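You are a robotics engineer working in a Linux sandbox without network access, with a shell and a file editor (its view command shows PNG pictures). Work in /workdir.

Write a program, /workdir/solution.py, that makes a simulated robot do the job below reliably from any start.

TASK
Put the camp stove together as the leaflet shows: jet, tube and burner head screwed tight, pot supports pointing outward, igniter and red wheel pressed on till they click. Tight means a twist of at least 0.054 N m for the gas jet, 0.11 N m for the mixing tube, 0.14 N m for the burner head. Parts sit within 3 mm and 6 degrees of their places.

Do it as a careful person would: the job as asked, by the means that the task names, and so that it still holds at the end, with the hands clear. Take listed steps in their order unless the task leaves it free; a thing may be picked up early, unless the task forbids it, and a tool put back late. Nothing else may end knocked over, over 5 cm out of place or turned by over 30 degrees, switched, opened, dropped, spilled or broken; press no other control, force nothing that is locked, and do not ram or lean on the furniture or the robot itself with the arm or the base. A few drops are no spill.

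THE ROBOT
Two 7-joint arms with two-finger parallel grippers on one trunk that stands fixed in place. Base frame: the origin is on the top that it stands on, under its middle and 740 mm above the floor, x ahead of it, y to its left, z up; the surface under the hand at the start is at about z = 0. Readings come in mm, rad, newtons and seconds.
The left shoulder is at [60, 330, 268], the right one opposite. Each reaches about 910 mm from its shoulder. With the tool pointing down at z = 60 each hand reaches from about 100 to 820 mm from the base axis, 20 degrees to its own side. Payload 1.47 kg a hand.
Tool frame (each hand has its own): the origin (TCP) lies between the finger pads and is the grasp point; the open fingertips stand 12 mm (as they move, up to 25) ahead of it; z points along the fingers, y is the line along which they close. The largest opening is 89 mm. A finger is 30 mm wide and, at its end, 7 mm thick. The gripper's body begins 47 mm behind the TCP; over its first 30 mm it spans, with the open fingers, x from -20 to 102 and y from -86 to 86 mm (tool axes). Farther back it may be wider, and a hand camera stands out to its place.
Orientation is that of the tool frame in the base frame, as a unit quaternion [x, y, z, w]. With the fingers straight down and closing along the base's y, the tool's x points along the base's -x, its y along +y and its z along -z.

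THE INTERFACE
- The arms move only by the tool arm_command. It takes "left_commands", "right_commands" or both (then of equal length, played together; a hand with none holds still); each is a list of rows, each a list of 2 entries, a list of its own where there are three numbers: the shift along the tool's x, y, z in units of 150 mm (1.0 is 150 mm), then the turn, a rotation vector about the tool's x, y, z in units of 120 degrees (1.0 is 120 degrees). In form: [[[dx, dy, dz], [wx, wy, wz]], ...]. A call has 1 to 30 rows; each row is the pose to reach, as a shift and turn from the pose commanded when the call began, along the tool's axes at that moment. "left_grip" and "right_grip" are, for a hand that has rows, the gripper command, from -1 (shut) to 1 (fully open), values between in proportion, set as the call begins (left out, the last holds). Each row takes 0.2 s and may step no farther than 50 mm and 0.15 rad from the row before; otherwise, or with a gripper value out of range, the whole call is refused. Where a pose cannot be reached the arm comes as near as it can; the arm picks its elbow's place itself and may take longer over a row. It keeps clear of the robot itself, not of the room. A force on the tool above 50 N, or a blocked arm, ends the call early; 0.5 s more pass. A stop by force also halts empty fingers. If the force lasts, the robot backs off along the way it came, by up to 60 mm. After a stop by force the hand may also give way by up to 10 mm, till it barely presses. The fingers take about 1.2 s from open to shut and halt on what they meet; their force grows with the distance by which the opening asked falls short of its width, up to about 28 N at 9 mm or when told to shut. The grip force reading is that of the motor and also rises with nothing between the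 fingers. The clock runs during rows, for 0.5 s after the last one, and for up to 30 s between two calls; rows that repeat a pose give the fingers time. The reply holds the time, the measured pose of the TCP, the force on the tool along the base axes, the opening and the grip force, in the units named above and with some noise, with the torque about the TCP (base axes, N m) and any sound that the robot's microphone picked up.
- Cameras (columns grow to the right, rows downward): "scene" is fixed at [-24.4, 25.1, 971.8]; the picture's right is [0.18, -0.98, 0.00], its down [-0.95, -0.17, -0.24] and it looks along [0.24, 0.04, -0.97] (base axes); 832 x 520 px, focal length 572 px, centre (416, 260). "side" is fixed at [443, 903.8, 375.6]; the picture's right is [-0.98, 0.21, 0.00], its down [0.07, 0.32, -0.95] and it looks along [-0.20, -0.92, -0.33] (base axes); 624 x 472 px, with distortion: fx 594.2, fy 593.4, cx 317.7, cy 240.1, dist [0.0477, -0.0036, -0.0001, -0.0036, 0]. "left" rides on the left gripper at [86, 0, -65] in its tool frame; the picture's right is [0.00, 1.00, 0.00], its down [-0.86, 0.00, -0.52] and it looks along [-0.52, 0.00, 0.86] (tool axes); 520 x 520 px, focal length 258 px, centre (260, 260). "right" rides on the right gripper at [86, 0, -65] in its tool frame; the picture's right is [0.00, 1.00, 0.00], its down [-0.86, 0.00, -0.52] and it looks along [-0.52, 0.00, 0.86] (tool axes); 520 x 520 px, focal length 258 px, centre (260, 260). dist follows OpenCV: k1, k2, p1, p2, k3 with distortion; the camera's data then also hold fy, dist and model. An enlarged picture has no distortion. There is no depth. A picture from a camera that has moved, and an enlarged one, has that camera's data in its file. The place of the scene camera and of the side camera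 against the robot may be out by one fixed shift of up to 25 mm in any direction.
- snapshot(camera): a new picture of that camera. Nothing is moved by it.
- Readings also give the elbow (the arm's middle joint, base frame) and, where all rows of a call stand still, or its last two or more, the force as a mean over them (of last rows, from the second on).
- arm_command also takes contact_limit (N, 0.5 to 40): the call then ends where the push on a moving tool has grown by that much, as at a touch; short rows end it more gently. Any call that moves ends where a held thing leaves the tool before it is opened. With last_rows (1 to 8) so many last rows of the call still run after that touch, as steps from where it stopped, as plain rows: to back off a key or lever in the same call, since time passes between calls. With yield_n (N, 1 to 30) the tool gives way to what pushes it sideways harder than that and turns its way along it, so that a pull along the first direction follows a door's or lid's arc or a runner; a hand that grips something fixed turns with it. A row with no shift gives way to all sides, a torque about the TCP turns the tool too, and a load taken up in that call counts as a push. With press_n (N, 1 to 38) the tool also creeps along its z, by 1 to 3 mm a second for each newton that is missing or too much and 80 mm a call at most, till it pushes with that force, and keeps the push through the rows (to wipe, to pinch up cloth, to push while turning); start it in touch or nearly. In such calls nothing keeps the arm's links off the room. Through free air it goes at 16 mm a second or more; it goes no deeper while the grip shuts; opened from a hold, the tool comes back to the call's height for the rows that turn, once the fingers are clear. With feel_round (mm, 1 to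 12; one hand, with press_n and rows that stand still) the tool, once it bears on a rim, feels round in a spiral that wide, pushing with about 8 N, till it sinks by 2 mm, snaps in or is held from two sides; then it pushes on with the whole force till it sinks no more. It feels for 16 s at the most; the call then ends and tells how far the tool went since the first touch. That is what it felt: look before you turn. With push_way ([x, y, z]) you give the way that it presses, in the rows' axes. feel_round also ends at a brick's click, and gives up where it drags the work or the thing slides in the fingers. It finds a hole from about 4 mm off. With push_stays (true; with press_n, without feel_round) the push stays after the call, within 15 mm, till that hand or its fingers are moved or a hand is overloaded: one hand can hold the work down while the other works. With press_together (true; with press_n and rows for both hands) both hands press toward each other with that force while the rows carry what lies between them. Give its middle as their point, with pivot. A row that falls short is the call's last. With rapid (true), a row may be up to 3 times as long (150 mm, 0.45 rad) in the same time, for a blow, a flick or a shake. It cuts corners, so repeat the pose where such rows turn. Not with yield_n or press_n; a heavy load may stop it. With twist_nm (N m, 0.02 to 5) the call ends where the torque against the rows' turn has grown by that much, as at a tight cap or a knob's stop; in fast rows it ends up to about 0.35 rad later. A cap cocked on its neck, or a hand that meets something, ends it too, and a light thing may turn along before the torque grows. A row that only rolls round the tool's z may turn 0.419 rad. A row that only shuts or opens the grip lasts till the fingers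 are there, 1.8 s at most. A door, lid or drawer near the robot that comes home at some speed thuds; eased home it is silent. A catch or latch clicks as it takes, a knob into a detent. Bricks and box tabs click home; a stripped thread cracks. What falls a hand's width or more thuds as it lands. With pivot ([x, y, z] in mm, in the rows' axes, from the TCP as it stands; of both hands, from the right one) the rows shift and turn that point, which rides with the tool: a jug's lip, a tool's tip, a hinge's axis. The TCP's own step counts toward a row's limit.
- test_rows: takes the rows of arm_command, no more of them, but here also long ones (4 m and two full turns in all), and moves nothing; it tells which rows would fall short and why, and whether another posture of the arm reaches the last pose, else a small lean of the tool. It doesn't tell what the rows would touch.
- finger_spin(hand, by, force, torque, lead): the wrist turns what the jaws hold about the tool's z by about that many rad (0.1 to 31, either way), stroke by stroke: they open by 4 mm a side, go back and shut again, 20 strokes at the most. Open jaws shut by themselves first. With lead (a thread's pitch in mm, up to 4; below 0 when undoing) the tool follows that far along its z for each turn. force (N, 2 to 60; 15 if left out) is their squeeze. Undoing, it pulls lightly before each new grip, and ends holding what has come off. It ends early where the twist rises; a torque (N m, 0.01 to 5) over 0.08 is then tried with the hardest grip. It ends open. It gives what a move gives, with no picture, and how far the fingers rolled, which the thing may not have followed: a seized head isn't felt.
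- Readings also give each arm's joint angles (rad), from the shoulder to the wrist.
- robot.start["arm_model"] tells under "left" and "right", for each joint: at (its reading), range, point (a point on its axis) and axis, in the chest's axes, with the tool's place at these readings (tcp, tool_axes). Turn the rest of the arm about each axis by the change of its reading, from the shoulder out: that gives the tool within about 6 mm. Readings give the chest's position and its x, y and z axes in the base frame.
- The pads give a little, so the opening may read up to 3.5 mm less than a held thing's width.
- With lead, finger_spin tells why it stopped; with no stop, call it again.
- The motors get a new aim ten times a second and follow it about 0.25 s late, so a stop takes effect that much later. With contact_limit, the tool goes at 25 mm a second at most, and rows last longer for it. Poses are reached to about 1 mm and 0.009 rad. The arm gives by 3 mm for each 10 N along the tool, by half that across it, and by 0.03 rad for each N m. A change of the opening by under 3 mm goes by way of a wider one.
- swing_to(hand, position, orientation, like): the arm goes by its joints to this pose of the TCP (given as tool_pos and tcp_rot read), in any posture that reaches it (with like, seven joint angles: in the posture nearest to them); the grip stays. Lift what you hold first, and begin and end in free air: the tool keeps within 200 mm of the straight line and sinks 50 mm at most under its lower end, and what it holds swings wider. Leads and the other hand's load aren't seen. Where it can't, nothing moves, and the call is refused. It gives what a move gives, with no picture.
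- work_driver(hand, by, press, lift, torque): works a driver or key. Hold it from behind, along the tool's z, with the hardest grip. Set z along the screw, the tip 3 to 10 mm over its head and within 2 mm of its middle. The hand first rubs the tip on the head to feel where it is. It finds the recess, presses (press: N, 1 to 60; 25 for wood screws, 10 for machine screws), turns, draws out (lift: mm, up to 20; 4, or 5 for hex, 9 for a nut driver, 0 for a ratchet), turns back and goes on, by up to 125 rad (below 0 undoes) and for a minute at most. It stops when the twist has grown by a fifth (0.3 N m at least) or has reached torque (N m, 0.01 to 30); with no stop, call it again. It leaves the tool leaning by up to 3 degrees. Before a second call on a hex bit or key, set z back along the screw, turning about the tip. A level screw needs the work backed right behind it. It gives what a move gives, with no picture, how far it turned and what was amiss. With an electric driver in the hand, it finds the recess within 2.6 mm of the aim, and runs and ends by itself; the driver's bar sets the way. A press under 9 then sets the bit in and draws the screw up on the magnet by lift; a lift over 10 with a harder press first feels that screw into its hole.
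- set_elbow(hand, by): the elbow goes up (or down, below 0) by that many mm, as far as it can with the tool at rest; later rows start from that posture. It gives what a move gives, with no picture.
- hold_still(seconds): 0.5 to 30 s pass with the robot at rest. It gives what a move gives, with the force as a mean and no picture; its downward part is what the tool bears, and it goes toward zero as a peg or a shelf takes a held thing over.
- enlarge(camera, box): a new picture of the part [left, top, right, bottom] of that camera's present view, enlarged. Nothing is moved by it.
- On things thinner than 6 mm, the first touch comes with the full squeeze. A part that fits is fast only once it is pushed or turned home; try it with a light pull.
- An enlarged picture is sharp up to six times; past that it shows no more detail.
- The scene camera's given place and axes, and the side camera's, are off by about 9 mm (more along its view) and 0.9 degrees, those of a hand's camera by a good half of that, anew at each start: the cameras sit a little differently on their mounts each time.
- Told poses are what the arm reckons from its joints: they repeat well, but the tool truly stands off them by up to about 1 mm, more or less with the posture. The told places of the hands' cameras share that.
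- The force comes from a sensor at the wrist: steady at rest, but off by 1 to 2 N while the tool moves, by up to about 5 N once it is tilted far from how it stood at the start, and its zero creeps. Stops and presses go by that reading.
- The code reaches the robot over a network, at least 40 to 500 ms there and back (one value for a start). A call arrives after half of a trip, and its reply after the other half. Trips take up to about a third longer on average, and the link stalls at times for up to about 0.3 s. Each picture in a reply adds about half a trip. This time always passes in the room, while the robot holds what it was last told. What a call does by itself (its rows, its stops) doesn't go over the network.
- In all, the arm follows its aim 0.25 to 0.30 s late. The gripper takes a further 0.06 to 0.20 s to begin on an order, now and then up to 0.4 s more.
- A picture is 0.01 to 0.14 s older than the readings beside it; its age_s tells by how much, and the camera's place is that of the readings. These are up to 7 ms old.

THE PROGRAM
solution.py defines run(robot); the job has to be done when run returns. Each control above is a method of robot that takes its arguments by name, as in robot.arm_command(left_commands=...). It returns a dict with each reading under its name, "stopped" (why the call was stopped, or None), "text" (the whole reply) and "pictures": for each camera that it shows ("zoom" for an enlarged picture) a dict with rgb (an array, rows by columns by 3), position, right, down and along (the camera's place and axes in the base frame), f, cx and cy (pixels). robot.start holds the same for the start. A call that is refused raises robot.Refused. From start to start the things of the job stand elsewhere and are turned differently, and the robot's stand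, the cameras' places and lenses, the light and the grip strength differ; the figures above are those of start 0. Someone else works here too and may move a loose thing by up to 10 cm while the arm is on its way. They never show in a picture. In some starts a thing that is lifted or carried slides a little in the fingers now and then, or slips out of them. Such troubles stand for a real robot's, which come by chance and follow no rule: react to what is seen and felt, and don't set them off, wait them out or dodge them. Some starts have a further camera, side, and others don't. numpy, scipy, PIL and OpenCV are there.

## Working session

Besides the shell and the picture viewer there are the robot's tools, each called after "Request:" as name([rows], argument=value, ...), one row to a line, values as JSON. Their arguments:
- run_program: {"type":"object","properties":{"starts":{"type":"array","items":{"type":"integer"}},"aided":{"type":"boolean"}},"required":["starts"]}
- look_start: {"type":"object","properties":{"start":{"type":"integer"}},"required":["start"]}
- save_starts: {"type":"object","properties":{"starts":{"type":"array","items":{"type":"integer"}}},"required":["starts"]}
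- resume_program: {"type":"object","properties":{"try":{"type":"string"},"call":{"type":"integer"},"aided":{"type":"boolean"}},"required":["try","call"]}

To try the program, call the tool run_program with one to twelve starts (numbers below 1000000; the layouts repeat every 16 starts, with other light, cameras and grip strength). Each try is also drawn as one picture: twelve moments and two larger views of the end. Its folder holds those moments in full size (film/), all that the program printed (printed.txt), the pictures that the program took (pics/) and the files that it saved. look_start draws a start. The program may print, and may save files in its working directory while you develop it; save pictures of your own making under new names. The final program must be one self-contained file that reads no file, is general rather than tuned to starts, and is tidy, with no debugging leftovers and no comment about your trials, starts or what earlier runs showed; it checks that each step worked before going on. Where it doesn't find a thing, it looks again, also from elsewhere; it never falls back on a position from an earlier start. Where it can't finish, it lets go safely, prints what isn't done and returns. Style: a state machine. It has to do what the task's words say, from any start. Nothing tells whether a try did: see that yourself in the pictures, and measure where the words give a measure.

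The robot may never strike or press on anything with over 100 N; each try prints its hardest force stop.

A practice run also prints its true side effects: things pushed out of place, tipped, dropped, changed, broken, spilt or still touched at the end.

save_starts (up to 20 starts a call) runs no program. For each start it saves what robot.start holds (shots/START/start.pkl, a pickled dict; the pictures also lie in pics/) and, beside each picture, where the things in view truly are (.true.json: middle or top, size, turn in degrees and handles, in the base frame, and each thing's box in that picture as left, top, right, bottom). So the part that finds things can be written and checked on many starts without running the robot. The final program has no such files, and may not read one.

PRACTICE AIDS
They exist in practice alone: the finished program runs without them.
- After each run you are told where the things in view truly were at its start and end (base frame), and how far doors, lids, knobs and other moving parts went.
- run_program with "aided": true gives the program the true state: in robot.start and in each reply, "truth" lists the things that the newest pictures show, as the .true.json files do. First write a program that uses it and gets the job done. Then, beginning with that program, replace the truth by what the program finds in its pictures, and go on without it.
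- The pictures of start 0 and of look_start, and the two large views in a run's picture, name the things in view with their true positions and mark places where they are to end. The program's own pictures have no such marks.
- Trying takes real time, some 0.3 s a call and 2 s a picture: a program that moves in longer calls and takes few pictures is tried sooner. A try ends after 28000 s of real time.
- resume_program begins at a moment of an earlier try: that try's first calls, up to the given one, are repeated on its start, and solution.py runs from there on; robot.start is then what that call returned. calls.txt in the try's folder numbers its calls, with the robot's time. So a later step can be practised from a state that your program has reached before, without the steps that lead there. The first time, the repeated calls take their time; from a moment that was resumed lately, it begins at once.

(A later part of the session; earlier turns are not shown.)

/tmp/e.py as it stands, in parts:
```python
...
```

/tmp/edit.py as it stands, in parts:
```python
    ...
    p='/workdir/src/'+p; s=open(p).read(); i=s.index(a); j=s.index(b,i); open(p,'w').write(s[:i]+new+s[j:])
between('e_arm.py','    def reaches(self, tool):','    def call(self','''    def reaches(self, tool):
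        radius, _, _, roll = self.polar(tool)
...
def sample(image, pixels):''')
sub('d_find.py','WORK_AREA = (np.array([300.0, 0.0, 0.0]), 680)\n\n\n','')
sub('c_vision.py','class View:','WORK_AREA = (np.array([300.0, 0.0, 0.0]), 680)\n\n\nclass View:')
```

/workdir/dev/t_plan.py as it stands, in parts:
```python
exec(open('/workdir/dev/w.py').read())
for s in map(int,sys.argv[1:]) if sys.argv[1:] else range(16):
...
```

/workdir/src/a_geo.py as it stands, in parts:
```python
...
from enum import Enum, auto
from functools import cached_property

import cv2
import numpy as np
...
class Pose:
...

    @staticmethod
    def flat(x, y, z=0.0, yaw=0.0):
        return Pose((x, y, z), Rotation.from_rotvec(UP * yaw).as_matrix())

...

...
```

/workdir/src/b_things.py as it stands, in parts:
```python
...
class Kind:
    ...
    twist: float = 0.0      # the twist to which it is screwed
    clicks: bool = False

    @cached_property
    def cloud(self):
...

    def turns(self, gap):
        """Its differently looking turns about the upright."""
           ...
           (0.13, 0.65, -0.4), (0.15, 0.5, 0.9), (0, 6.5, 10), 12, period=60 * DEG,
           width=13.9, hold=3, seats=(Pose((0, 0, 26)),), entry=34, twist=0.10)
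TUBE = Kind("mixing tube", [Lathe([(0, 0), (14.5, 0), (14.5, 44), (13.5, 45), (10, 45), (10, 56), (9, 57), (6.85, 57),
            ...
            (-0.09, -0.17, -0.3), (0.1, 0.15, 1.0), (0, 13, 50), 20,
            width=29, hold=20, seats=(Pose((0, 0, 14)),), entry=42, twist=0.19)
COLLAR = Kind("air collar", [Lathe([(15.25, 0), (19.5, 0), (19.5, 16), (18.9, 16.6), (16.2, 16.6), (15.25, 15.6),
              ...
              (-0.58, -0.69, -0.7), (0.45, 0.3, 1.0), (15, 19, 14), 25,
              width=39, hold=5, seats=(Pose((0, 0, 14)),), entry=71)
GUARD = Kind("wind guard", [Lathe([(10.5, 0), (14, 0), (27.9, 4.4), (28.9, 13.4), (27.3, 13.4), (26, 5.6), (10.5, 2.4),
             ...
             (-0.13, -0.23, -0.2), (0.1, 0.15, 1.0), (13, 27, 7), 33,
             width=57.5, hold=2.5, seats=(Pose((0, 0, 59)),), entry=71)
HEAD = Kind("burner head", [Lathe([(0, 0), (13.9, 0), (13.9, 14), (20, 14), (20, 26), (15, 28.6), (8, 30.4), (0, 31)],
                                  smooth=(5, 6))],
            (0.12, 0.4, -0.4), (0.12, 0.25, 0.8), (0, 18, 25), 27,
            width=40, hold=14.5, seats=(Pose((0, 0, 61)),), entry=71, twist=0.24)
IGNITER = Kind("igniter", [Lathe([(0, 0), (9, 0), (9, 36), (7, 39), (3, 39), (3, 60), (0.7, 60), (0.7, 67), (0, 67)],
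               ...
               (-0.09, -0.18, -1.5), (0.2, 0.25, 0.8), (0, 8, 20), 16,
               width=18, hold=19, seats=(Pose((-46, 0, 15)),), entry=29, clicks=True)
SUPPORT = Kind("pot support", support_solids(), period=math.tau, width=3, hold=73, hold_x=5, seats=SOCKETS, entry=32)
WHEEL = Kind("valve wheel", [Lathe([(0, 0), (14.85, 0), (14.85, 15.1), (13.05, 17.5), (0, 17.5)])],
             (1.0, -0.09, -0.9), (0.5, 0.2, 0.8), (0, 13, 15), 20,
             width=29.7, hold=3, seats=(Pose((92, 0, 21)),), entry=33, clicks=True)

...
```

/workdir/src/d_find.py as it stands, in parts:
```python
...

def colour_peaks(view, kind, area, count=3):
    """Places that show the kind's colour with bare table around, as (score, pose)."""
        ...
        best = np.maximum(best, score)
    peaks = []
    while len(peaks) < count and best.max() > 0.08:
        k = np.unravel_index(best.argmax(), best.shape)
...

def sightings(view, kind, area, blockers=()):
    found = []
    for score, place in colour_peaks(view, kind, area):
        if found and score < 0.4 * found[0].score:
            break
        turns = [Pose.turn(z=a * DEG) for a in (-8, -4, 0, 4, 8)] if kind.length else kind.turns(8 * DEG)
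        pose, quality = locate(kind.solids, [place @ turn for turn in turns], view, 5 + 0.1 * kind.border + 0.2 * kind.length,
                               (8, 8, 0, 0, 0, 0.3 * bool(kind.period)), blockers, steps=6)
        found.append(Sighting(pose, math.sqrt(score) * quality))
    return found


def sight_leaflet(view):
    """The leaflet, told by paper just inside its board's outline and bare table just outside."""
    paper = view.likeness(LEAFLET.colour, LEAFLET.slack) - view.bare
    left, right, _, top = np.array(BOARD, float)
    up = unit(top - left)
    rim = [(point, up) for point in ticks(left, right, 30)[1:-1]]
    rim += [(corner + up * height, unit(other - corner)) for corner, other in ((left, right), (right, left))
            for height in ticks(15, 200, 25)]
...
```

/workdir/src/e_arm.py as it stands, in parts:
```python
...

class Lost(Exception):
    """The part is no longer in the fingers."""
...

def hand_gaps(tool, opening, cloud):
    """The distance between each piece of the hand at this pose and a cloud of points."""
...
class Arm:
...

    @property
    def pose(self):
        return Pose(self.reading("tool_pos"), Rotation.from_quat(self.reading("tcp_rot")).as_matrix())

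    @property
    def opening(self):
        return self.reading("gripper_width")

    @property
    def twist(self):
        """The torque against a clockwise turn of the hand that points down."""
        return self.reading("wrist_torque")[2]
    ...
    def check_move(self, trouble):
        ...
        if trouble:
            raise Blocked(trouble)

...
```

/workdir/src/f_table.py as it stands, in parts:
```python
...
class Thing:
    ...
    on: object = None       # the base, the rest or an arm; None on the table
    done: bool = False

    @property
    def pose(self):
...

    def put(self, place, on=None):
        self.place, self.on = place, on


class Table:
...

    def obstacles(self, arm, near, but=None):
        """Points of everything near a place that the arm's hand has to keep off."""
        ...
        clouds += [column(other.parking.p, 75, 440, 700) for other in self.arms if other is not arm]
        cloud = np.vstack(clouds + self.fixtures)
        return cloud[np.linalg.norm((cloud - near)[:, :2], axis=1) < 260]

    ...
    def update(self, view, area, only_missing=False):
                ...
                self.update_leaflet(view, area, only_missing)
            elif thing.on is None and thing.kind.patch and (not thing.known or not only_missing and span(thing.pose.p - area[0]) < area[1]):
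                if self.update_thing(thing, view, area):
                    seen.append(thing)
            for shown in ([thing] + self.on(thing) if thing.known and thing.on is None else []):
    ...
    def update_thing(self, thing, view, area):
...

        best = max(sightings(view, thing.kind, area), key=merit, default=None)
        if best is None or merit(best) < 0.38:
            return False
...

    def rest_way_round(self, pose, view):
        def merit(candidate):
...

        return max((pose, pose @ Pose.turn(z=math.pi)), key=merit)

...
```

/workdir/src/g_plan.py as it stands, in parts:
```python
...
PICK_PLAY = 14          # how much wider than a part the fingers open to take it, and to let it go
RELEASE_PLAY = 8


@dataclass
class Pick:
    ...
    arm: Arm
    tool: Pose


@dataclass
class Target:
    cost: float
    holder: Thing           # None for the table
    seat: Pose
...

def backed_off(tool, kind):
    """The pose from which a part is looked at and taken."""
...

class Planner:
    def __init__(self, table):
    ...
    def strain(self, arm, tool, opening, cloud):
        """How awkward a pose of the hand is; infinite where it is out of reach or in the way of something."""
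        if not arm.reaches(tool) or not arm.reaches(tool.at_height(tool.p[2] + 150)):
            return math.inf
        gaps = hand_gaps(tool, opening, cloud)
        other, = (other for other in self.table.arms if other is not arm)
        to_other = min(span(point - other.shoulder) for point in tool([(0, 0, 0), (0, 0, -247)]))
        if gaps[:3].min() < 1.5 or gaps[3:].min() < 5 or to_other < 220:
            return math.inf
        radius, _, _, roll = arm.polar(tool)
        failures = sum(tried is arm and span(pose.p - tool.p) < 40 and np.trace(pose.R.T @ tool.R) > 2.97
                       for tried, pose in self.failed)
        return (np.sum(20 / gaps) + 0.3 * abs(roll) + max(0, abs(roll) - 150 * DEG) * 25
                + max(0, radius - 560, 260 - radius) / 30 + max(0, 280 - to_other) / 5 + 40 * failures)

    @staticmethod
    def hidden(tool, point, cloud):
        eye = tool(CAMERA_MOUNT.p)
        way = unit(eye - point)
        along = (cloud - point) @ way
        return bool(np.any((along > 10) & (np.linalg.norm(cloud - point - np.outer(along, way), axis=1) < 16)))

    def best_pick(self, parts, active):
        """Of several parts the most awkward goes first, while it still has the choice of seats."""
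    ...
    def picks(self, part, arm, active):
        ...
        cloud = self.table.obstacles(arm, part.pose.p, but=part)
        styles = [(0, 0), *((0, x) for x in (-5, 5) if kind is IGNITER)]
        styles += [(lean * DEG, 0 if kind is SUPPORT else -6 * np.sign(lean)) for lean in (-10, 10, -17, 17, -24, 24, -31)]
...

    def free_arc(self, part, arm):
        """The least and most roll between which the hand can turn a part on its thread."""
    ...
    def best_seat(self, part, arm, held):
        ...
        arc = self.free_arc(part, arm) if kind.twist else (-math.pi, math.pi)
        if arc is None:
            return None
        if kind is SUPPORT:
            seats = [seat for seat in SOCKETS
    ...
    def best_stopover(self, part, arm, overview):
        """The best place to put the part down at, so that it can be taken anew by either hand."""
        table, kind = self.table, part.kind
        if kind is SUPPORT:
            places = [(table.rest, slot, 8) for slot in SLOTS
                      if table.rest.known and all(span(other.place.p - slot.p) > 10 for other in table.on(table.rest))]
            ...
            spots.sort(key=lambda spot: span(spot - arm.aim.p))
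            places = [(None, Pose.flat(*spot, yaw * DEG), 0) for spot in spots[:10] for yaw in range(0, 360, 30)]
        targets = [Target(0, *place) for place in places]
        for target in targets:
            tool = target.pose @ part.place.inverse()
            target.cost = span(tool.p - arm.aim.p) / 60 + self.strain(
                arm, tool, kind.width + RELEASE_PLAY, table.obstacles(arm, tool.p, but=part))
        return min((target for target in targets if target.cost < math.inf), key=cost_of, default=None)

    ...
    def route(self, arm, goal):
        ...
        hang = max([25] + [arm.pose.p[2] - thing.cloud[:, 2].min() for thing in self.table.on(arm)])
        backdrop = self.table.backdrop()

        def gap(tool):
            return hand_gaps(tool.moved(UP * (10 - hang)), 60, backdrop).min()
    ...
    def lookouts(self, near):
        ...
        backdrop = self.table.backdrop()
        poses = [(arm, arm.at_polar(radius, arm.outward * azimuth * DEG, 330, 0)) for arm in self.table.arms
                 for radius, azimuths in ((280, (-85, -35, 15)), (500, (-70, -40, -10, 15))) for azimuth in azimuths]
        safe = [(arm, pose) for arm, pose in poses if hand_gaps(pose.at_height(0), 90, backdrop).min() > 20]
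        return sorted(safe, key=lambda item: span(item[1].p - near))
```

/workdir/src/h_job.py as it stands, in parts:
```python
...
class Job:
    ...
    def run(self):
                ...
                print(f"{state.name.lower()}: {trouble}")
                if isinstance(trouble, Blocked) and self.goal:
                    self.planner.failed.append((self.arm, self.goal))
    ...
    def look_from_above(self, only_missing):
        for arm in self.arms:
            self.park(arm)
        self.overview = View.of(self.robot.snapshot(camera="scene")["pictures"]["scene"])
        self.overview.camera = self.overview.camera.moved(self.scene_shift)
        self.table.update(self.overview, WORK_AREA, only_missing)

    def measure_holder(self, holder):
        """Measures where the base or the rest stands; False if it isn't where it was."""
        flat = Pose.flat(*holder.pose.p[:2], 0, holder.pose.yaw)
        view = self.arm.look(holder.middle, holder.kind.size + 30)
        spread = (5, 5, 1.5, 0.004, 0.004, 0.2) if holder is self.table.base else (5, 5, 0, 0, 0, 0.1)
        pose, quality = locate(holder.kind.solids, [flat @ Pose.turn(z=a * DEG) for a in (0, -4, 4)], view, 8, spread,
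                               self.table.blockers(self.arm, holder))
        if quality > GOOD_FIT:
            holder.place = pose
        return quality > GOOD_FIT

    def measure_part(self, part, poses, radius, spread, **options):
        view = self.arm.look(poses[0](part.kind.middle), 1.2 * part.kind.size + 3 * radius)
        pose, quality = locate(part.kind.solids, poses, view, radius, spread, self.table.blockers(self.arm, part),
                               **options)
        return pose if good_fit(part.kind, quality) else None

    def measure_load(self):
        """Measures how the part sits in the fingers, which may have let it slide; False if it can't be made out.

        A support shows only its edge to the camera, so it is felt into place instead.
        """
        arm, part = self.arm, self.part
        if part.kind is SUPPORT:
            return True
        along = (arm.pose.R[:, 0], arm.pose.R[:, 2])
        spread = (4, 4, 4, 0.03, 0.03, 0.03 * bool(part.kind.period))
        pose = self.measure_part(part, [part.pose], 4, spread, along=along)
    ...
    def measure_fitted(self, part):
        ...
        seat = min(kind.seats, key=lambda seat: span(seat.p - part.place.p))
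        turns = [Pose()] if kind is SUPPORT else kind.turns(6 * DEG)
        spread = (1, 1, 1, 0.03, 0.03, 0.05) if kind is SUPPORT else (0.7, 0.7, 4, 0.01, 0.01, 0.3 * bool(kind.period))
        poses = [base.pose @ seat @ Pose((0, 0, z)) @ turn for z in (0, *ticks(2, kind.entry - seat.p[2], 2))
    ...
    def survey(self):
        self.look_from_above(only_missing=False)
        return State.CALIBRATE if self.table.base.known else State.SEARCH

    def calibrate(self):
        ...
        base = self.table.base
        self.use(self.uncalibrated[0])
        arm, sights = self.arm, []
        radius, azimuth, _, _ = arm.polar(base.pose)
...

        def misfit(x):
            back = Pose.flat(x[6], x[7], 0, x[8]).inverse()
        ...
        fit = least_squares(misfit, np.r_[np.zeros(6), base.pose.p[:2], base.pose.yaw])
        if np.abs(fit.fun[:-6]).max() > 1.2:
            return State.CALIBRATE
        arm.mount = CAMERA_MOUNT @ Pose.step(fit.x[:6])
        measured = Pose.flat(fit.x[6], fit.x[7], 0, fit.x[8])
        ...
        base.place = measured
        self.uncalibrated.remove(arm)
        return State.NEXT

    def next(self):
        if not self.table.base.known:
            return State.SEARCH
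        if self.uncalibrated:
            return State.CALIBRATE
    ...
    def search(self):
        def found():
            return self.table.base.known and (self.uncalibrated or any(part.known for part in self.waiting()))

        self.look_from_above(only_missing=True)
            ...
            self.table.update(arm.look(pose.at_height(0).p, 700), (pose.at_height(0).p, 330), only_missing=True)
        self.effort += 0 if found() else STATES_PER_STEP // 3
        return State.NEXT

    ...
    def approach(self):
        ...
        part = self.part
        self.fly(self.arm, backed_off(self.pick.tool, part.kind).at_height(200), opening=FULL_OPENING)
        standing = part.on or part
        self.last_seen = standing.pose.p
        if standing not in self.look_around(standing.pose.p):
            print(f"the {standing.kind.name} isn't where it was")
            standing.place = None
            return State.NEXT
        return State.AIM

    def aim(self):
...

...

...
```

View /tmp/m.png

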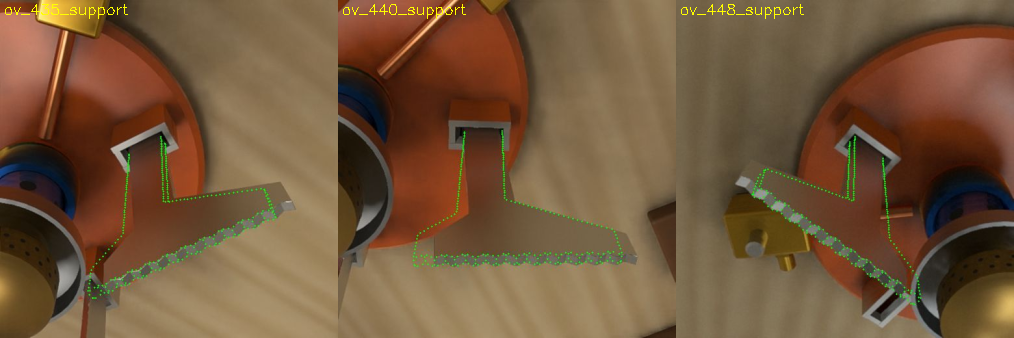

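```bash
cd /workdir && cp -r src /tmp/src_0200 && export OMP_NUM_THREADS=1 OPENBLAS_NUM_THREADS=1 && cat /tmp/e.py - > /tmp/edit.py <<'E'
# ---- things
sub('b_things.py','''    clicks: bool = False
''','''    clicks: bool = False
    tilts: tuple = ()       # the tilts, in degrees, at which it can come to rest after a fall
''')
sub('b_things.py','''    def turns(self, gap):''','''    def resting(self, pose):
        """The pose raised or lowered till the thing touches the table."""
        return pose.moved(-UP * pose(self.cloud)[:, 2].min())

    def stances(self, spot, tilts, gap):
        """Its poses on the table, with its middle over a spot, at these tilts and in all directions."""
        poses = [Pose.turn(z=yaw) @ Pose.turn(y=tilt * DEG) @ Pose.turn(z=30 * DEG) for tilt in tilts
                 for yaw in np.arange(0, math.tau if tilt % 180 else max(self.period, gap) - 1e-6, gap)]
        return [self.resting(pose.moved(spot - pose(self.middle))) for pose in poses]

    def turns(self, gap):''')
sub('b_things.py','entry=34, twist=0.10)','entry=34, twist=0.10, tilts=(90, 137))')
sub('b_things.py','entry=42, twist=0.19)','entry=42, twist=0.19, tilts=(90, 180))')
sub('b_things.py','hold=5, seats=(Pose((0, 0, 14)),), entry=71)','hold=5, seats=(Pose((0, 0, 14)),), entry=71, tilts=(90,))')
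sub('b_things.py','seats=(Pose((0, 0, 59)),), entry=71)','seats=(Pose((0, 0, 59)),), entry=71, tilts=(180,))')
sub('b_things.py','entry=71, twist=0.24)','entry=71, twist=0.24, tilts=(67, 90, 180))')
sub('b_things.py','entry=29, clicks=True)','entry=29, clicks=True, tilts=(90,))')
sub('b_things.py','seats=(Pose((92, 0, 21)),), entry=33, clicks=True)','seats=(Pose((92, 0, 22.3)),), entry=33, clicks=True, tilts=(90, 180))')
sub('b_things.py','''[Lathe([(0, 0), (13.9, 0), (13.9, 14), (20, 14), (20, 26), (15, 28.6), (8, 30.4), (0, 31)],
                                  smooth=(5, 6))],''','''[Lathe([(0, 11), (10.3, 11), (10.3, 0), (13.9, 0), (13.9, 14), (20, 14), (20, 26),
                                   (15, 28.6), (8, 30.4), (0, 31)], smooth=(1, 7, 8))],''')
sub('b_things.py','[Lathe([(0, 0), (14.85, 0), (14.85, 15.1), (13.05, 17.5), (0, 17.5)])],','''[Lathe([(0, 11), (4.5, 11), (4.5, 0), (14.85, 0), (14.85, 15.1), (13.05, 17.5), (0, 17.5)],
                                   smooth=(1,))],''')
# ---- finding
between('d_find.py','    peaks = []\n','def sightings(','''    return [(score, Pose.flat(*grid[k], turned[k])) for score, k in peaks(best, grid, kind.border + kind.length + 10)]


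def peaks(scores, grid, apart, count=3):
    for _ in range(count):
        k = np.unravel_index(scores.argmax(), scores.shape)
        if scores[k] > 0.08:
            yield scores[k], k
        scores = np.where(np.linalg.norm(grid - grid[k], axis=-1) < apart, 0, scores)


''')
sub('d_find.py','def colour_peaks(view, kind, area, count=3):','def colour_peaks(view, kind, area):')
sub('d_find.py','def sight_leaflet(view):','''def sightings_of_fallen(view, kind, area):
    """The same for a part that may lie any way up, and against other things."""
    gap = 2.0
    grid = table_grid(*area, gap) + UP * kind.width / 2
    match = np.where(view.explained, 0, view.likeness(kind.colour, np.multiply(kind.slack, 1.3)) * (1 - view.bare))
    r = np.linalg.norm(table_grid((0, 0), math.ceil(kind.size / gap / 2 + 10) * gap, gap), axis=-1)
    inside, around = (cv2.filter2D(image, -1, mask / mask.sum()) for image, mask in (
        (view.read(match, grid), r <= kind.width / 2),
        (view.read(np.maximum(view.bare, view.explained), grid, 0.8), (r > kind.size / 2 + 8) & (r < kind.size / 2 + 20))))
    found = []
    for score, k in peaks(inside * around ** 3, grid, kind.size):
        if found and score < 0.4 * found[0].score:
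            break
        pose, quality = fit_fallen(view, kind, grid[k], 4 + kind.size / 4)
        found.append(Sighting(pose, math.sqrt(score) * quality))
    return found


def fit_fallen(view, kind, spot, radius, blockers=()):
    """The pose and quality of the stance that fits best; a part that stays clear of the table lies on something."""
    fits = [locate(kind.solids, kind.stances(spot, [tilt], 12 * DEG), view, radius,
                   (5, 5, 5, 0.12, 0.12, 0.3 * bool(kind.period)), blockers, steps=8) for tilt in (0, *kind.tilts)]
    pose, quality = max(fits, key=lambda fit: fit[1] + 0.04 * (fit is fits[0]))
    if pose.axis[2] > math.cos(6 * DEG):
        pose = Pose.flat(*pose.p, pose.yaw)
    clearance = pose(kind.cloud)[:, 2].min()
    if clearance < 4:
        sight = pose(kind.middle) - view.camera.p
        pose = pose.moved(-sight * clearance / sight[2])
    return pose, quality


def sight_leaflet(view):''')
# ---- table
sub('f_table.py','''    done: bool = False
''','''    done: bool = False
    disturbed: bool = False     # it has dropped or been pushed, so it may not stand upright
''')
sub('f_table.py','''    def put(self, place, on=None):
        self.place, self.on = place, on
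''','''    @property
    def fallen(self):
        return self.pose.axis[2] < math.cos(STEEP)

    def put(self, place, on=None):
        self.place, self.on = place, on

    def lose(self):
        self.put(None)
        self.disturbed = bool(self.kind.tilts)
''')
sub('f_table.py','''        cloud = np.vstack(clouds + self.fixtures)
        return cloud[np.linalg.norm((cloud - near)[:, :2], axis=1) < 260]''','''        cloud = np.vstack(clouds + self.fixtures + [self.backdrop()])
        return cloud[np.linalg.norm((cloud - near)[:, :2], axis=1) < radius]''')
sub('f_table.py','def obstacles(self, arm, near, but=None):','def obstacles(self, arm, near, but=None, radius=260):')
sub('f_table.py','''            elif thing.on is None and thing.kind.patch and (not thing.known or not only_missing and span(thing.pose.p - area[0]) < area[1]):
                if self.update_thing(thing, view, area):
                    seen.append(thing)''','''            elif thing.on is None and thing.kind.patch:
                wanted = not thing.known or not only_missing and span(thing.pose.p - area[0]) < area[1]
                if wanted and self.update_thing(thing, view, area):
                    seen.append(thing)''')
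sub('f_table.py','''        best = max(sightings(view, thing.kind, area), key=merit, default=None)
''','''        found = sightings(view, thing.kind, area) + (sightings_of_fallen(view, thing.kind, area) if thing.disturbed else [])
        best = max((sighting for sighting in found if self.may_hold(sighting.pose.p)), key=merit, default=None)
''')
between('f_table.py','    def rest_way_round(','        return max((pose, pose @','''    def may_hold(self, point):
        """Whether a place is within an arm's reach and before the wall."""
        return (min(span(point - arm.shoulder) for arm in self.arms) < 780
                and (not self.leaflet.known or self.leaflet.pose.inverse()(point)[1] < 105))

    def rest_way_round(self, pose, view):
        def merit(candidate):
            qualities = [refine(REST.solids, candidate, view, (1, 1, 0, 0, 0, 0.01))[1]]
            qualities += [refine(SUPPORT.solids, candidate @ thing.place, view, (2, 2, 0, 0, 0, 0), reaches=(3, 3))[1] / 4
                          for thing in self.things if thing.on is self.rest]
            return sum(qualities) + (0.07 * math.cos(candidate.yaw - self.rest.pose.yaw) if self.rest.known else 0)

''')
# ---- arm
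sub('e_arm.py','''class Lost(Exception):''','''class Struck(Blocked):
    """A move was stopped by a hard knock."""


class Lost(Exception):''')
sub('e_arm.py','''            raise Blocked(trouble)''','''            raise (Struck if "passed its limit" in trouble else Blocked)(trouble)''')
sub('e_arm.py','''def hand_gaps(tool, opening, cloud):''','''def hand_heights(tool, opening):
    """How high over the table each piece of a hand is, for a hand that leans about its y."""
    x0, x1, _, _, z1 = hand_prisms(opening).T
    return tool.p[2] + np.minimum(x0 * tool.R[2, 0], x1 * tool.R[2, 0]) + z1 * tool.R[2, 2]


def hand_gaps(tool, opening, cloud):''')
# ---- plan
between('g_plan.py','def backed_off(','class Planner:','''def upright_grips(kind):
    """The grips on a standing part, by style: the cost of the style and the tools in the part's frame."""
    styles = [(0, 0)] + [(lean * DEG, 0 if kind is SUPPORT else -6 * np.sign(lean))
                         for lean in (-10, 10, -17, 17, -24, 24, -31)]
    if kind is IGNITER:
        styles += [(lean * DEG, offset) for lean, offset in ((0, -5), (0, 5), (-10, -6), (10, 6), (-17, -6), (17, 6))]
    return [(abs(lean) / (3 * DEG) + abs(offset) / 9, [grip_on(kind, yaw, lean, offset) for yaw in grip_yaws(kind)])
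            for lean, offset in styles]


def fallen_grips(kind, pose):
    """The same for a fallen part. The hand leans over its top, to lean the other way when it stands the part up."""
    waist, bottom = pose((0, 0, kind.hold + 4.5)), pose(kind.cloud)[:, 2].min()
    yaws = [bearing(pose.axis)] if pose.axis[2] > -0.95 else np.arange(0, math.tau, 30 * DEG)
    styles = []
    for lean, offset in product(np.array([0, -10, -20, -27, -35]) * DEG, (-10, -3, 6)):
        depth = min(10, (waist[2] - bottom - 1.5 + (15 - offset) * math.sin(lean)) / math.cos(lean))
        back = Pose.turn(y=lean) @ Pose((-offset, 0, depth - fingertips(kind.width)))
        grips = [pose.inverse() @ downward(waist, yaw) @ back for yaw in yaws]
        down = landing(kind, grips[0].inverse())
        if depth >= 1:
            styles.append((angle_between(down.axis, UP) / (2 * DEG) + down(kind.cloud)[:, 2].min()
                           + 3 * max(0, 5 - depth), grips))
    return sorted(styles, key=lambda style: style[0])


def landing(kind, held):
    """How a held part comes down on the table: as upright as the hand's lean allows, the fingers off the table."""
    tool = held.inverse()
    pose = kind.resting(Pose.step([0, 0, 0, *tool.R[:, 1] * min(0, MOST_LEAN - lean_of(tool))]))
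    return pose.moved(UP * max(0, 1 - hand_heights(pose @ tool, kind.width)[0]))


def backed_off(tool, part):
    """The pose from which a part is looked at and taken."""
    return tool @ Pose((0, 0, tool.inverse()(part.cloud)[:, 2].min() - fingertips(part.kind.width) - 22))


''')
sub('g_plan.py','RELEASE_PLAY = 8\n','RELEASE_PLAY = 8\nMOST_LEAN = 70 * DEG\n')
sub('a_geo.py','from functools import cached_property\n','from functools import cached_property\nfrom itertools import product\n')
between('g_plan.py','        if not arm.reaches(tool) or not','    @staticmethod\n    def hidden','''        other, = (other for other in self.table.arms if other is not arm)
        to_other = min(span(point - other.shoulder) for point in tool([(0, 0, 0), (0, 0, -247)]))
        if to_other < 220 or hand_heights(tool, opening)[3:].min() < 6:
            return math.inf
        if not arm.reaches(tool) or not arm.reaches(tool.moved(UP * 150)):
            return math.inf
        gaps = np.inf
        for rise in (0, 12, 24, 36) if lean_of(tool) > 2 * DEG else [0]:
            gaps = np.minimum(gaps, hand_gaps(tool.moved(UP * rise), opening, cloud))
            if gaps[:3].min() < 1.5 or gaps[3:].min() < 5:
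                return math.inf
        radius, roll = arm.polar(tool)[0], abs(arm.posture(tool)[0][6])
        failures = sum(tried is arm and span(pose.p - tool.p) < 40 and np.trace(pose.R.T @ tool.R) > 2.97
                       for tried, pose in self.failed)
        return (np.sum(20 / gaps) + 0.3 * roll + max(0, roll - 150 * DEG) * 25
                + max(0, radius - 560, 260 - radius) / 30 + max(0, 280 - to_other) / 5 + 40 * failures)

''')
between('g_plan.py','        styles = [(0, 0), *((0, x)','    def free_arc(','''        found = []
        for style, grips in fallen_grips(kind, part.pose) if part.fallen else upright_grips(kind):
            onward = None
            for grip in grips:
                tool, least = part.pose @ grip, min((pick.cost for pick in found), default=math.inf)
                cost = style + self.strain(arm, tool, kind.width + PICK_PLAY, cloud) if style < least else math.inf
                if cost >= least:
                    continue
                if onward is None or kind is SUPPORT:
                    target = self.best_seat(part, arm, grip.inverse())
                    onward = target.cost if target else math.inf if kind is SUPPORT else 0 if part.fallen else 60
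                cost += onward + 4 * self.hidden(backed_off(tool, part), part.middle, cloud)
                cost += angle_between(tool.R[:, 0], arm.aim.R[:, 0]) + span(tool.p - arm.aim.p) / 400 if arm is active else 6
                if cost < math.inf:
                    found.append(Pick(cost, part, arm, tool))
        return found

''')
sub('g_plan.py','''        if arc is None:
            return None
        if kind is SUPPORT:''','''        if arc is None or lean_of(held.inverse()) > STEEP:
            return None
        if kind is SUPPORT:''')
sub('g_plan.py','''        table, kind = self.table, part.kind
        if kind is SUPPORT:''','''        table, kind = self.table, part.kind
        steep = lean_of(part.place.inverse()) > STEEP
        if kind is SUPPORT:''')
sub('g_plan.py','''            places = [(None, Pose.flat(*spot, yaw * DEG), 0) for spot in spots[:10] for yaw in range(0, 360, 30)]
        targets = [Target(0, *place) for place in places]
        for target in targets:
            tool = target.pose @ part.place.inverse()
            target.cost = span(tool.p - arm.aim.p) / 60 + self.strain(
                arm, tool, kind.width + RELEASE_PLAY, table.obstacles(arm, tool.p, but=part))
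''','''            down = landing(kind, part.place)
            places = [(None, Pose.flat(*spot, yaw * DEG) @ down, 0)
                      for spot in (spots[::2] if steep else spots[:10]) for yaw in range(0, 360, 30)]
        targets = [Target(0, *place) for place in places]
        cloud, backdrop = table.obstacles(arm, table.base.pose.p, but=part, radius=750), table.backdrop()
        for target in targets:
            tool = target.pose @ part.place.inverse()
            target.cost = span(tool.p - arm.aim.p) / 60 + self.strain(arm, tool, kind.width + RELEASE_PLAY, cloud)
            if steep and target.cost < math.inf:
                target.cost += 60 - hand_gaps(tool.moved(UP * 100), FULL_OPENING, backdrop).min()
''')
sub('g_plan.py','''        backdrop = self.table.backdrop()

        def gap(tool):''','''        hang += 60 * (max(lean_of(arm.aim), lean_of(goal)) > STEEP)
        backdrop = self.table.backdrop()

        def gap(tool):''')
sub('g_plan.py','''        poses = [(arm, arm.at_polar(radius, arm.outward * azimuth * DEG, 330, 0)) for arm in self.table.arms
                 for radius, azimuths in ((280, (-85, -35, 15)), (500, (-70, -40, -10, 15))) for azimuth in azimuths]
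''','''        rings = [(280, (-85, -35, 15))] + [(500, (-70, -40, -10, 15))] * self.table.leaflet.known
        poses = [(arm, arm.at_polar(radius, arm.outward * azimuth * DEG, 330, 0)) for arm in self.table.arms
                 for radius, azimuths in rings for azimuth in azimuths]
''')
# ---- job
sub('h_job.py','''                if isinstance(trouble, Blocked) and self.goal:''','''                self.effort += isinstance(trouble, Struck) * STATES_PER_STEP // 3
                if isinstance(trouble, Blocked) and self.goal:''')
sub('h_job.py','''        turns = [Pose()] if kind is SUPPORT else kind.turns(6 * DEG)
        spread = (1, 1, 1, 0.03, 0.03, 0.05) if''','''        turns = [Pose.turn(y=a * DEG) for a in ticks(-3, 4, 1)] if kind is SUPPORT else kind.turns(6 * DEG)
        spread = (1, 1, 1, 0.03, 0.01, 0.05) if''')
sub('h_job.py','''        return State.CALIBRATE if self.table.base.known else State.SEARCH
''','''        return State.NEXT
''')
between('h_job.py','        self.use(self.uncalibrated[0])\n','        def misfit(x):','''        for arm in self.arms:
            arm.park_away_from(base.pose.p)
        self.use(self.uncalibrated[0])
        arm, sights = self.arm, []
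        radius, azimuth, _, _ = arm.polar(base.pose)
        setbacks = sum(tried is arm for tried, _ in self.planner.failed)
        first = arm.at_polar(max(230, min(radius, 660) - 30 * setbacks), azimuth, 300, (110 + 20 * (setbacks % 3)) * DEG)
        cloud = self.table.obstacles(arm, first.p)
        heights = [z for z in (140, 200, 250) if all(
            hand_gaps(first.at_height(z) @ Pose.turn(z=turn), FULL_OPENING, cloud).min() > 25
            for turn in ticks(0, 220 * DEG, 20 * DEG))] + [300]
        self.goal = first
        self.fly(arm, first.at_height(max(heights[0], 200)))
        from_afar = base.pose.p
        if not self.table.update_thing(base, arm.look(base.pose.p, 400), (base.pose.p, 130)):
            base.lose()
            return State.SEARCH
        arm.line(first.at_height(heights[0]))
        while len(sights) < 3:
            if sights:
                arm.roll(110 * DEG)
            view, pose = arm.look(base.middle, 240), base.pose
            nearer = unit(view.camera.p - pose.p)
            for reach, turns in ((30, [0]), (10, [0, -4, 4])):
                poses = [Pose.flat(*pose.p, pose.yaw + turn * DEG).moved(nearer * reach * depth)
                         for depth in ticks(-0.8, 0.8, 0.3) for turn in turns]
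                pose, quality = locate(BASE.solids, poses, view, reach, (20, 20, 10, 0.02, 0.02, 0.2),
                                       self.table.blockers(arm, base), steps=22)
            if quality < GOOD_FIT:
                raise Blocked("the stove base doesn't show well from here")
            sights.append((arm.pose, view.camera.inverse() @ pose))

''')
sub('h_job.py','''        if np.abs(fit.fun[:-6]).max() > 1.2:
            return State.CALIBRATE
''','''        if np.abs(fit.fun[:-6]).max() > 1.2 + 0.3 * setbacks:
            raise Blocked("the views of the stove base don't agree")
''')
sub('h_job.py','''        self.uncalibrated.remove(arm)
''','''        self.uncalibrated.remove(arm)
        self.effort, self.planner.failed = 0, []
''')
sub('h_job.py','''        if not self.table.base.known:
            return State.SEARCH
        if self.uncalibrated:''','''        if not (self.table.base.known and self.table.leaflet.known):
            return State.SEARCH
        if self.uncalibrated:''')
sub('h_job.py','''            return self.table.base.known and (self.uncalibrated or any(part.known for part in self.waiting()))
''','''            return (self.table.base.known and self.table.leaflet.known
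                    and (self.uncalibrated or any(part.known for part in self.waiting())))
''')
sub('h_job.py','''        self.effort += 0 if found() else STATES_PER_STEP // 3
''','''        if not found():
            self.effort += STATES_PER_STEP // 3
            for part in self.waiting():
                part.disturbed = bool(part.kind.tilts)
''')
sub('h_job.py','backed_off(self.pick.tool, part.kind).at_height(200)','backed_off(self.pick.tool, part).at_height(200)')
sub('h_job.py','''            standing.place = None
            return State.NEXT
        return State.AIM''','''            standing.lose()
            return State.NEXT
        return State.AIM''')
sub('h_job.py','''        self.last_seen = standing.pose.p
        if standing not in self.look_around(standing.pose.p):''','''        self.last_seen = standing.middle * (1, 1, 0)
        if standing not in self.look_around(self.last_seen):''')
sub('h_job.py','self.fly(arm, backed_off(self.pick.tool, kind), opening','self.fly(arm, backed_off(self.pick.tool, part), opening')
sub('h_job.py','''        else:
            pose = self.measure_part(part, [part.pose @ turn for turn in kind.turns(6 * DEG)], 8,
                                     (5, 5, 0, 0, 0, 0.3 * bool(kind.period)))
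        if not pose:
''','''        elif part.disturbed:
            view = arm.look(part.middle, 1.2 * kind.size + 30)
            pose, quality = fit_fallen(view, kind, part.middle, 9, self.table.blockers(arm, part))
            pose = good_fit(kind, quality) and pose
        else:
            pose = self.measure_part(part, [part.pose @ turn for turn in kind.turns(6 * DEG)], 8,
                                     (5, 5, 0, 0, 0, 0.3 * bool(kind.period)))
        if not pose:
            part.disturbed = bool(kind.tilts)
''')
sub('h_job.py','backed_off(self.pick.tool, kind)).vector()','backed_off(self.pick.tool, part)).vector()')
sub('h_job.py','''        arm.line(backed_off(tool, part.kind) @ Pose((0, 0, 16)))
        if arm.line(tool, step=10, contact_limit=8):
            raise Blocked(f"the fingers met something on the way to the {part.kind.name}")
        arm.centre_on(tool.p)
''','''        arm.line(backed_off(tool, part) @ Pose((0, 0, 16)))
        if arm.line(tool, step=10, contact_limit=8):
            if not part.fallen or arm.distance_to(tool) > 4:
                raise Blocked(f"the fingers met something on the way to the {part.kind.name}")
            arm.line(arm.aim.moved(UP * 1.5))
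        arm.centre_on(tool.p)
''')
sub('h_job.py','''        top = max(thing.cloud[:, 2].max() for thing in [target.holder, *table.on(target.holder)]) if target.holder else 20
        self.fly(arm, tool.moved(UP * (top + 18 - target.pose.p[2])))
''','''        below = [target.holder, *table.on(target.holder)] if target.holder else []
        self.fly(arm, tool.moved(UP * (18 + max((thing.cloud[:, 2].max() - target.pose.p[2] for thing in below), default=20))))
''')
sub('h_job.py','''            holder.place = None
''','''            holder.lose()
''')
sub('h_job.py','''        self.withdraw(kind.height - kind.hold + 22)
        return State.NEXT''','''        arm.line(backed_off(arm.aim, part), step=15)
        if part.disturbed:
            part.put(Pose.flat(*part.middle[:2]))
        return State.NEXT''')
sub('h_job.py','''            self.last_seen = part.pose.p
            part.put(None)''','''            self.last_seen = part.pose.p
            part.lose()''')
sub('h_job.py','''            arm.load = None
            part.put(None)''','''            arm.load = None
            part.lose()''')
E
python3 /tmp/edit.py && cat > dev/t_drop.py <<'E'
exec(open('/workdir/dev/w.py').read())
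KIND={k.name:k for k in ORDER}; ims=[]
for s in map(int,sys.argv[1:]):
    arms,tb=truthworld(s)
    for r in json.load(open(f'runs/022_start{s}/drops.json')):
        t=r['truth']; kind=KIND[t['name']]
        if kind is SUPPORT: continue
        part=[x for x in tb.things if x.kind is kind][0]; part.lose(); c=np.array(t['centre']); o=f"{s} {kind.name[-6:]:6} z{c[2]:.0f} tilt {t['tilt']:3}"
        for k,l in enumerate(r['looks']):
            t0=time.time(); v=View(cv2.imread(f"runs/022_start{s}/{l['name']}.png")[...,::-1].copy(),Pose.step(np.array(l['camera'])),l['f'],*l['c'])
            arm=arms[l['side']=='right']; setpose(arm,Pose.step(np.array(l['tool'])))
            if k==0:
                for th in tb.things:
                    if th.known and th is not part: v.explain(th.cloud)
                tb.explain_robot(v); f=sightings(v,kind,(c*(1,1,0),150)); g=sightings_of_fallen(v,kind,(c*(1,1,0),150))
                o+=' | up '+' '.join(f'{x.score:.2f}@{span(x.pose.p-c):.0f}' for x in f)+' | any '+' '.join(f'{x.score:.2f}@{span(x.pose(kind.middle)-c):.0f}/{angle_between(x.pose.axis,UP)/DEG:.0f}' for x in g)
            else:
                part.put(Pose(c)); pose,q=fit_fallen(v,kind,c+(3,-3,0),9,tb.blockers(arm,part)); part.put(pose)
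                o+=f' | close q={q:.2f} err={pose(kind.middle)-c} tilt={angle_between(pose.axis,UP)/DEG:.0f}'
                ims.append(cv2.resize(draw(v,[(kind.solids,pose,())]),(200,200),interpolation=cv2.INTER_AREA))
                pk=Planner(tb).best_pick([part],arm); o+=' NOPICK' if pk is None else f' pick {pk.cost:.0f} lean {lean_of(pk.tool)/DEG:.0f}'
                setpose(arm,arm.parking)
        print(o,'%.1fs'%(time.time()-t0),flush=True)
E
(timeout 250 python3 dev/t_drop.py 3 12 > /tmp/a.txt 2>&1 & timeout 250 python3 dev/t_drop.py 8 > /tmp/b.txt 2>&1; timeout 120 python3 dev/t_plan.py 2 5 0 14 >> /tmp/b.txt 2>&1; wait); cat /tmp/a.txt /tmp/b.txt
```

```text
3 as jet z19 tilt  90 | up  | any 0.29@123/136 0.19@98/0 | close q=0.53 err=[  7.01   0.53 -11.74] tilt=92 NOPICK 0.3s
3 g tube z15 tilt  90 | up 0.23@13 0.16@18 | any 0.41@5/96 | close q=0.83 err=[ 0.15 -0.33 -0.52] tilt=90 NOPICK 0.4s
3 collar z28 tilt  23 | up  | any  | close q=0.45 err=[-4.21  3.32 -8.44] tilt=91 NOPICK 0.3s
3  guard z7 tilt   0 | up 0.76@1 | any 0.77@1/0 | close q=0.96 err=[ 0.18 -0.36 -0.3 ] tilt=0 pick 13 lean 0 1.4s
3 gniter z21 tilt  90 | up  | any 0.26@136/91 0.20@50/89 0.17@186/0 | close q=0.69 err=[ -2.13  -7.23 -11.28] tilt=89 NOPICK 0.3s
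3  wheel z15 tilt  90 | up 0.30@2 | any 0.60@0/89 | close q=0.69 err=[-0.1  -0.08 -0.16] tilt=90 NOPICK 0.3s
12 as jet z8 tilt 137 | up 0.49@4 | any 0.63@3/0 | close q=0.46 err=[-0.12 -1.76 -0.31] tilt=138 pick 45 lean 0 0.5s
12 g tube z29 tilt   0 | up 0.46@1 | any 0.63@3/0 | close q=0.90 err=[-0.39 -0.56 -0.5 ] tilt=0 pick 11 lean 0 2.4s
12 collar z20 tilt  90 2.4s
12  guard z13 tilt  18 | up 0.45@0 | any 0.53@0/0 | close q=0.43 err=[-0.28 -0.81 -4.77] tilt=6 pick 12 lean 6 1.0s
12 r head z16 tilt 180 | up 0.56@8 | any 0.80@1/180 | close q=0.72 err=[ 0.08  0.36 -0.5 ] tilt=180 pick 44 lean 35 0.7s
12 gniter z31 tilt   0 | up 0.79@1 | any 0.83@1/0 | close q=0.97 err=[-0.54  0.77  2.5 ] tilt=0 pick 10 lean 0 2.7s
12  wheel z15 tilt  90 | up 0.40@2 | any 0.81@1/86 | close q=0.59 err=[-0.17 -0.52 -0.01] tilt=92 NOPICK 0.3s
8 as jet z8 tilt   0 | up 0.51@1 | any 0.63@1/0 | close q=0.94 err=[-0.47  0.11  0.  ] tilt=0 pick 18 lean 0 2.2s
8 g tube z22 tilt  72 | up 0.24@27 | any 0.55@21/171 | close q=0.30 err=[-0.02 -4.7  -7.26] tilt=91 NOPICK 0.4s
8 collar z23 tilt   0 | up  | any  | close q=0.42 err=[ -3.4    1.86 -14.7 ] tilt=0 NOPICK 0.8s
8  guard z7 tilt 180 | up 0.41@3 | any 0.65@1/180 | close q=0.71 err=[ 0.25  0.23 -0.25] tilt=180 pick 61 lean 0 0.4s
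8 r head z19 tilt  67 | up 0.60@0 | any 0.54@2/68 | close q=0.69 err=[-0.42 -0.1  -0.04] tilt=67 pick 10 lean 10 0.6s
8 gniter z9 tilt  90 | up 0.29@23 0.23@7 | any 0.67@16/92 | close q=0.84 err=[-3.31 -1.42  0.32] tilt=89 NOPICK 0.3s
8  wheel z16 tilt 111 | up 0.27@1 | any 0.47@1/84 | close q=0.24 err=[-3.04 -4.57 -7.25] tilt=0 pick 17 lean 0 1.5s
 2 | jet l 27 g7 |tube l 13 |llar l 16 |uard l 9 |head l/24 79 RELAY |iter r 70 RELAY |port r/8 21 |port r 15 |port r 21 |port l/8 19 |heel l 12 14.4s
 5 | jet l/10 26 R |tube l 14 |llar l 13 |uard l 10 |head l 16 |iter l/10 18 |port r 14 |port r 10 |port r 13 |port l 17 R |heel l 14 14.1s
 0 | jet l/17 34 g6 |tube l 14 |llar l 13 |uard l 10 |head l 15 |iter r/10 28 |port r 11 |port r 9 |port r 18 |port r 17 |heel l 20 14.4s
14 | jet l 18 |tube l 13 |llar l 14 |uard l/10 15 |head l 14 |iter l/10 19 |port r/15 32 |port r/29 33 S |port r 17 |port r/12 17 |heel r/24 78 RELAY 12.6s
```

```bash
cd /workdir && export OMP_NUM_THREADS=1 OPENBLAS_NUM_THREADS=1 && cat /tmp/e.py - > /tmp/edit.py <<'E'
between('g_plan.py','def fallen_grips(','def backed_off(','''def fallen_grips(kind, pose):
    """The same for a fallen part.

    Best, the hand leans over the part's top, to lean the other way as it stands the part up. Where there is no room
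    for that, any grip will do that gets the part to a free place.
    """
    waist, bottom = pose((0, 0, kind.hold + 4.5)), pose(kind.cloud)[:, 2].min()
    yaws = bearing(pose.axis) + np.arange(0, math.tau if pose.axis[2] < -0.95 else 1e-3, 30 * DEG)
    ways = [(waist, yaws, lean * DEG, offset) for lean, offset in product((0, -10, -20, -27, -35), (-10, -3, 6))]
    if abs(pose.axis[2]) < 0.45:
        ways += [(waist, yaws + math.pi, 0, offset) for offset in (-8, 0, 8)]
        ways += [(pose(kind.middle), yaws + side * 90 * DEG, 0, offset) for side in (-1, 1) for offset in (-8, 0, 8)]
    styles = []
    for (centre, yaws, lean, offset), depth in product(ways, (10, 2.5)):
        depth = min(depth, (centre[2] - bottom - 1.5 + (15 - offset) * math.sin(lean)) / math.cos(lean))
        tools = [pose.inverse() @ downward(centre, yaw) @ Pose.turn(y=lean) for yaw in yaws]
        grips = [tool @ Pose((-offset, 0, depth - fingertips(grip_width(kind, tool)))) for tool in tools]
        down = landing(kind, grips[0].inverse())
        if depth >= 1:
            styles.append((angle_between(down.axis, UP) / (2 * DEG) + down(kind.cloud)[:, 2].min()
                           + 3 * max(0, 5 - depth) + abs(offset) / 9 + 20 * (centre is not waist), grips))
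    return sorted(styles, key=lambda style: style[0])


def grip_width(kind, grip):
    return kind.height if abs(grip.R[2, 1]) > 0.7 else kind.width


def landing(kind, held):
    """How a held part comes down on the table: as upright as the hand's lean allows, the fingers off the table."""
    grip = held.inverse()
    lean = math.atan2(grip.R[2, 0], -grip.R[2, 2])
    if lean_of(grip) < STEEP:
        return Pose()
    lean = min(lean % math.tau, MOST_LEAN) if grip.R[2, 0] > -0.1 and abs(grip.R[2, 1]) < 0.3 else 0
    pose = kind.resting(FLIP @ Pose.turn(y=lean) @ Pose(R=held.R))
    return pose.moved(UP * max(0, 1 - hand_heights(pose @ grip, grip_width(kind, grip))[0]))


''')
sub('g_plan.py','''self.strain(arm, tool, kind.width + PICK_PLAY, cloud) if style < least else math.inf
''','''self.strain(arm, tool, opening, cloud) if style < least else math.inf
''')
sub('g_plan.py','''            onward = None
''','''            onward, opening = None, grip_width(kind, grips[0]) + PICK_PLAY
''')
sub('g_plan.py','''self.strain(arm, tool, kind.width + RELEASE_PLAY, cloud)
            if steep and''','''self.strain(arm, tool, arm.opening + RELEASE_PLAY, cloud)
            if steep and''')
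sub('g_plan.py','''    tool: Pose

''','''    tool: Pose

    @property
    def width(self):
        return grip_width(self.part.kind, self.part.pose.inverse() @ self.tool)

''')
sub('h_job.py','opening=kind.width + PICK_PLAY + 6','opening=self.pick.width + PICK_PLAY + 6')
sub('h_job.py','''        arm, part, tool = self.arm, self.part, self.pick.tool
        arm.line(backed_off(tool, part) @ Pose((0, 0, 16)))
''','''        arm, part, tool, width = self.arm, self.part, self.pick.tool, self.pick.width
        if abs(arm.opening - width - PICK_PLAY) > 8:
            arm.set_fingers(width + PICK_PLAY)
        arm.line(backed_off(tool, part) @ Pose((0, 0, 16)))
''')
sub('h_job.py','''        if not -min(3.5, part.kind.width - 1) < arm.opening - part.kind.width < 3:''','''        if not -min(3.5, width - 1) < arm.opening - width < 3:''')
sub('h_job.py','''        part.put(held.moved((0, -held((part.kind.hold_x, 0, part.kind.hold))[1], 0)), arm)''','''        gripped = part.kind.middle if part.fallen else (part.kind.hold_x, 0, part.kind.hold)
        part.put(held.moved((0, -held(gripped)[1], 0)), arm)''')
sub('h_job.py','''        if part.disturbed:
            part.put(Pose.flat(*part.middle[:2]))
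''','''        if part.disturbed and not part.fallen:
            part.put(Pose.flat(*part.pose.p[:2]))
''')
sub('e_arm.py','''def hand_heights(''','''def hand_heights(''')
E
python3 /tmp/edit.py && python3 - <<'E'
s=open('/workdir/dev/t_drop.py').read()
s=s.replace("                setpose(arm,arm.parking)\n","""                setpose(arm,arm.parking)
                if pk and part.fallen:
                    a=pk.arm; setpose(a,pk.tool); a.readings[a.side+'_gripper_width']=pk.width; part.put(pk.tool.inverse()@part.pose,a)
                    tg=Planner(tb).best_seat(part,a,part.place) or Planner(tb).best_stopover(part,a,scene)
                    o+=' NOSPOT' if not tg else f' w={pk.width:.0f} -> cost {tg.cost:.0f} at {tg.pose.p} tilt {angle_between(tg.pose.axis,UP)/DEG:.0f} lean {lean_of(tg.pose@part.place.inverse())/DEG:.0f} {"base" if tg.holder else ""}'
                    part.put(pose); setpose(a,a.parking)
""").replace("    for r in json","    scene=load(sorted(glob.glob(f'runs/022_start{s}/pics/*_scene.png'))[1])\n    for r in json").replace("o+=' | up '+","_=' | up '+")
open('/workdir/dev/t_drop.py','w').write(s)
E
(timeout 250 python3 dev/t_drop.py 3 12 > /tmp/a.txt 2>&1 & timeout 250 python3 dev/t_drop.py 8 > /tmp/b.txt 2>&1; wait); grep -hv "tilt   0" /tmp/a.txt /tmp/b.txt
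```

```text
3 as jet z19 tilt  90 | close q=0.53 err=[  7.01   0.53 -11.74] tilt=92 NOPICK 0.4s
3 g tube z15 tilt  90 | close q=0.83 err=[ 0.15 -0.33 -0.52] tilt=90 pick 71 lean 0 w=57 -> cost 5 at [377.29 190.53  14.64] tilt 90 lean 0  0.9s
3 collar z28 tilt  23 | close q=0.45 err=[-4.21  3.32 -8.44] tilt=91 pick 37 lean 0 NOSPOT 0.6s
3 gniter z21 tilt  90 | close q=0.69 err=[ -2.13  -7.23 -11.28] tilt=89 NOPICK 0.4s
3  wheel z15 tilt  90 | close q=0.69 err=[-0.1  -0.08 -0.16] tilt=90 NOPICK 0.3s
12 as jet z8 tilt 137 | close q=0.46 err=[-0.12 -1.76 -0.31] tilt=138 pick 46 lean 0 w=14 -> cost 23 at [461.03 127.82   6.49] tilt 68 lean 70  1.2s
12 collar z20 tilt  90 2.4s
12  guard z13 tilt  18 | close q=0.44 err=[ 3.79 -5.21 -5.01] tilt=177 pick 66 lean 0 NOSPOT 0.8s
12 r head z16 tilt 180 | close q=0.72 err=[ 0.08  0.36 -0.5 ] tilt=180 pick 44 lean 35 NOSPOT 1.1s
12  wheel z15 tilt  90 | close q=0.59 err=[-0.17 -0.52 -0.01] tilt=92 pick 30 lean 0 NOSPOT 0.6s
8 g tube z22 tilt  72 | close q=0.30 err=[-0.02 -4.7  -7.26] tilt=91 NOPICK 0.5s
8  guard z7 tilt 180 | close q=0.71 err=[ 0.25  0.23 -0.25] tilt=180 pick 62 lean 0 NOSPOT 0.7s
8 r head z19 tilt  67 | close q=0.69 err=[-0.42 -0.1  -0.04] tilt=67 pick 10 lean 10 w=40 -> cost 12 at [322.63 221.53   0.  ] tilt 0 lean 57  0.8s
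8 gniter z9 tilt  90 | close q=0.84 err=[-3.31 -1.42  0.32] tilt=89 pick 77 lean 0 w=67 -> cost 6 at [172.63 -48.47   8.91] tilt 89 lean 0  0.5s
8  wheel z16 tilt 111 | close q=0.24 err=[-3.04 -4.57 -7.25] tilt=0 pick 17 lean 0 1.5s
```

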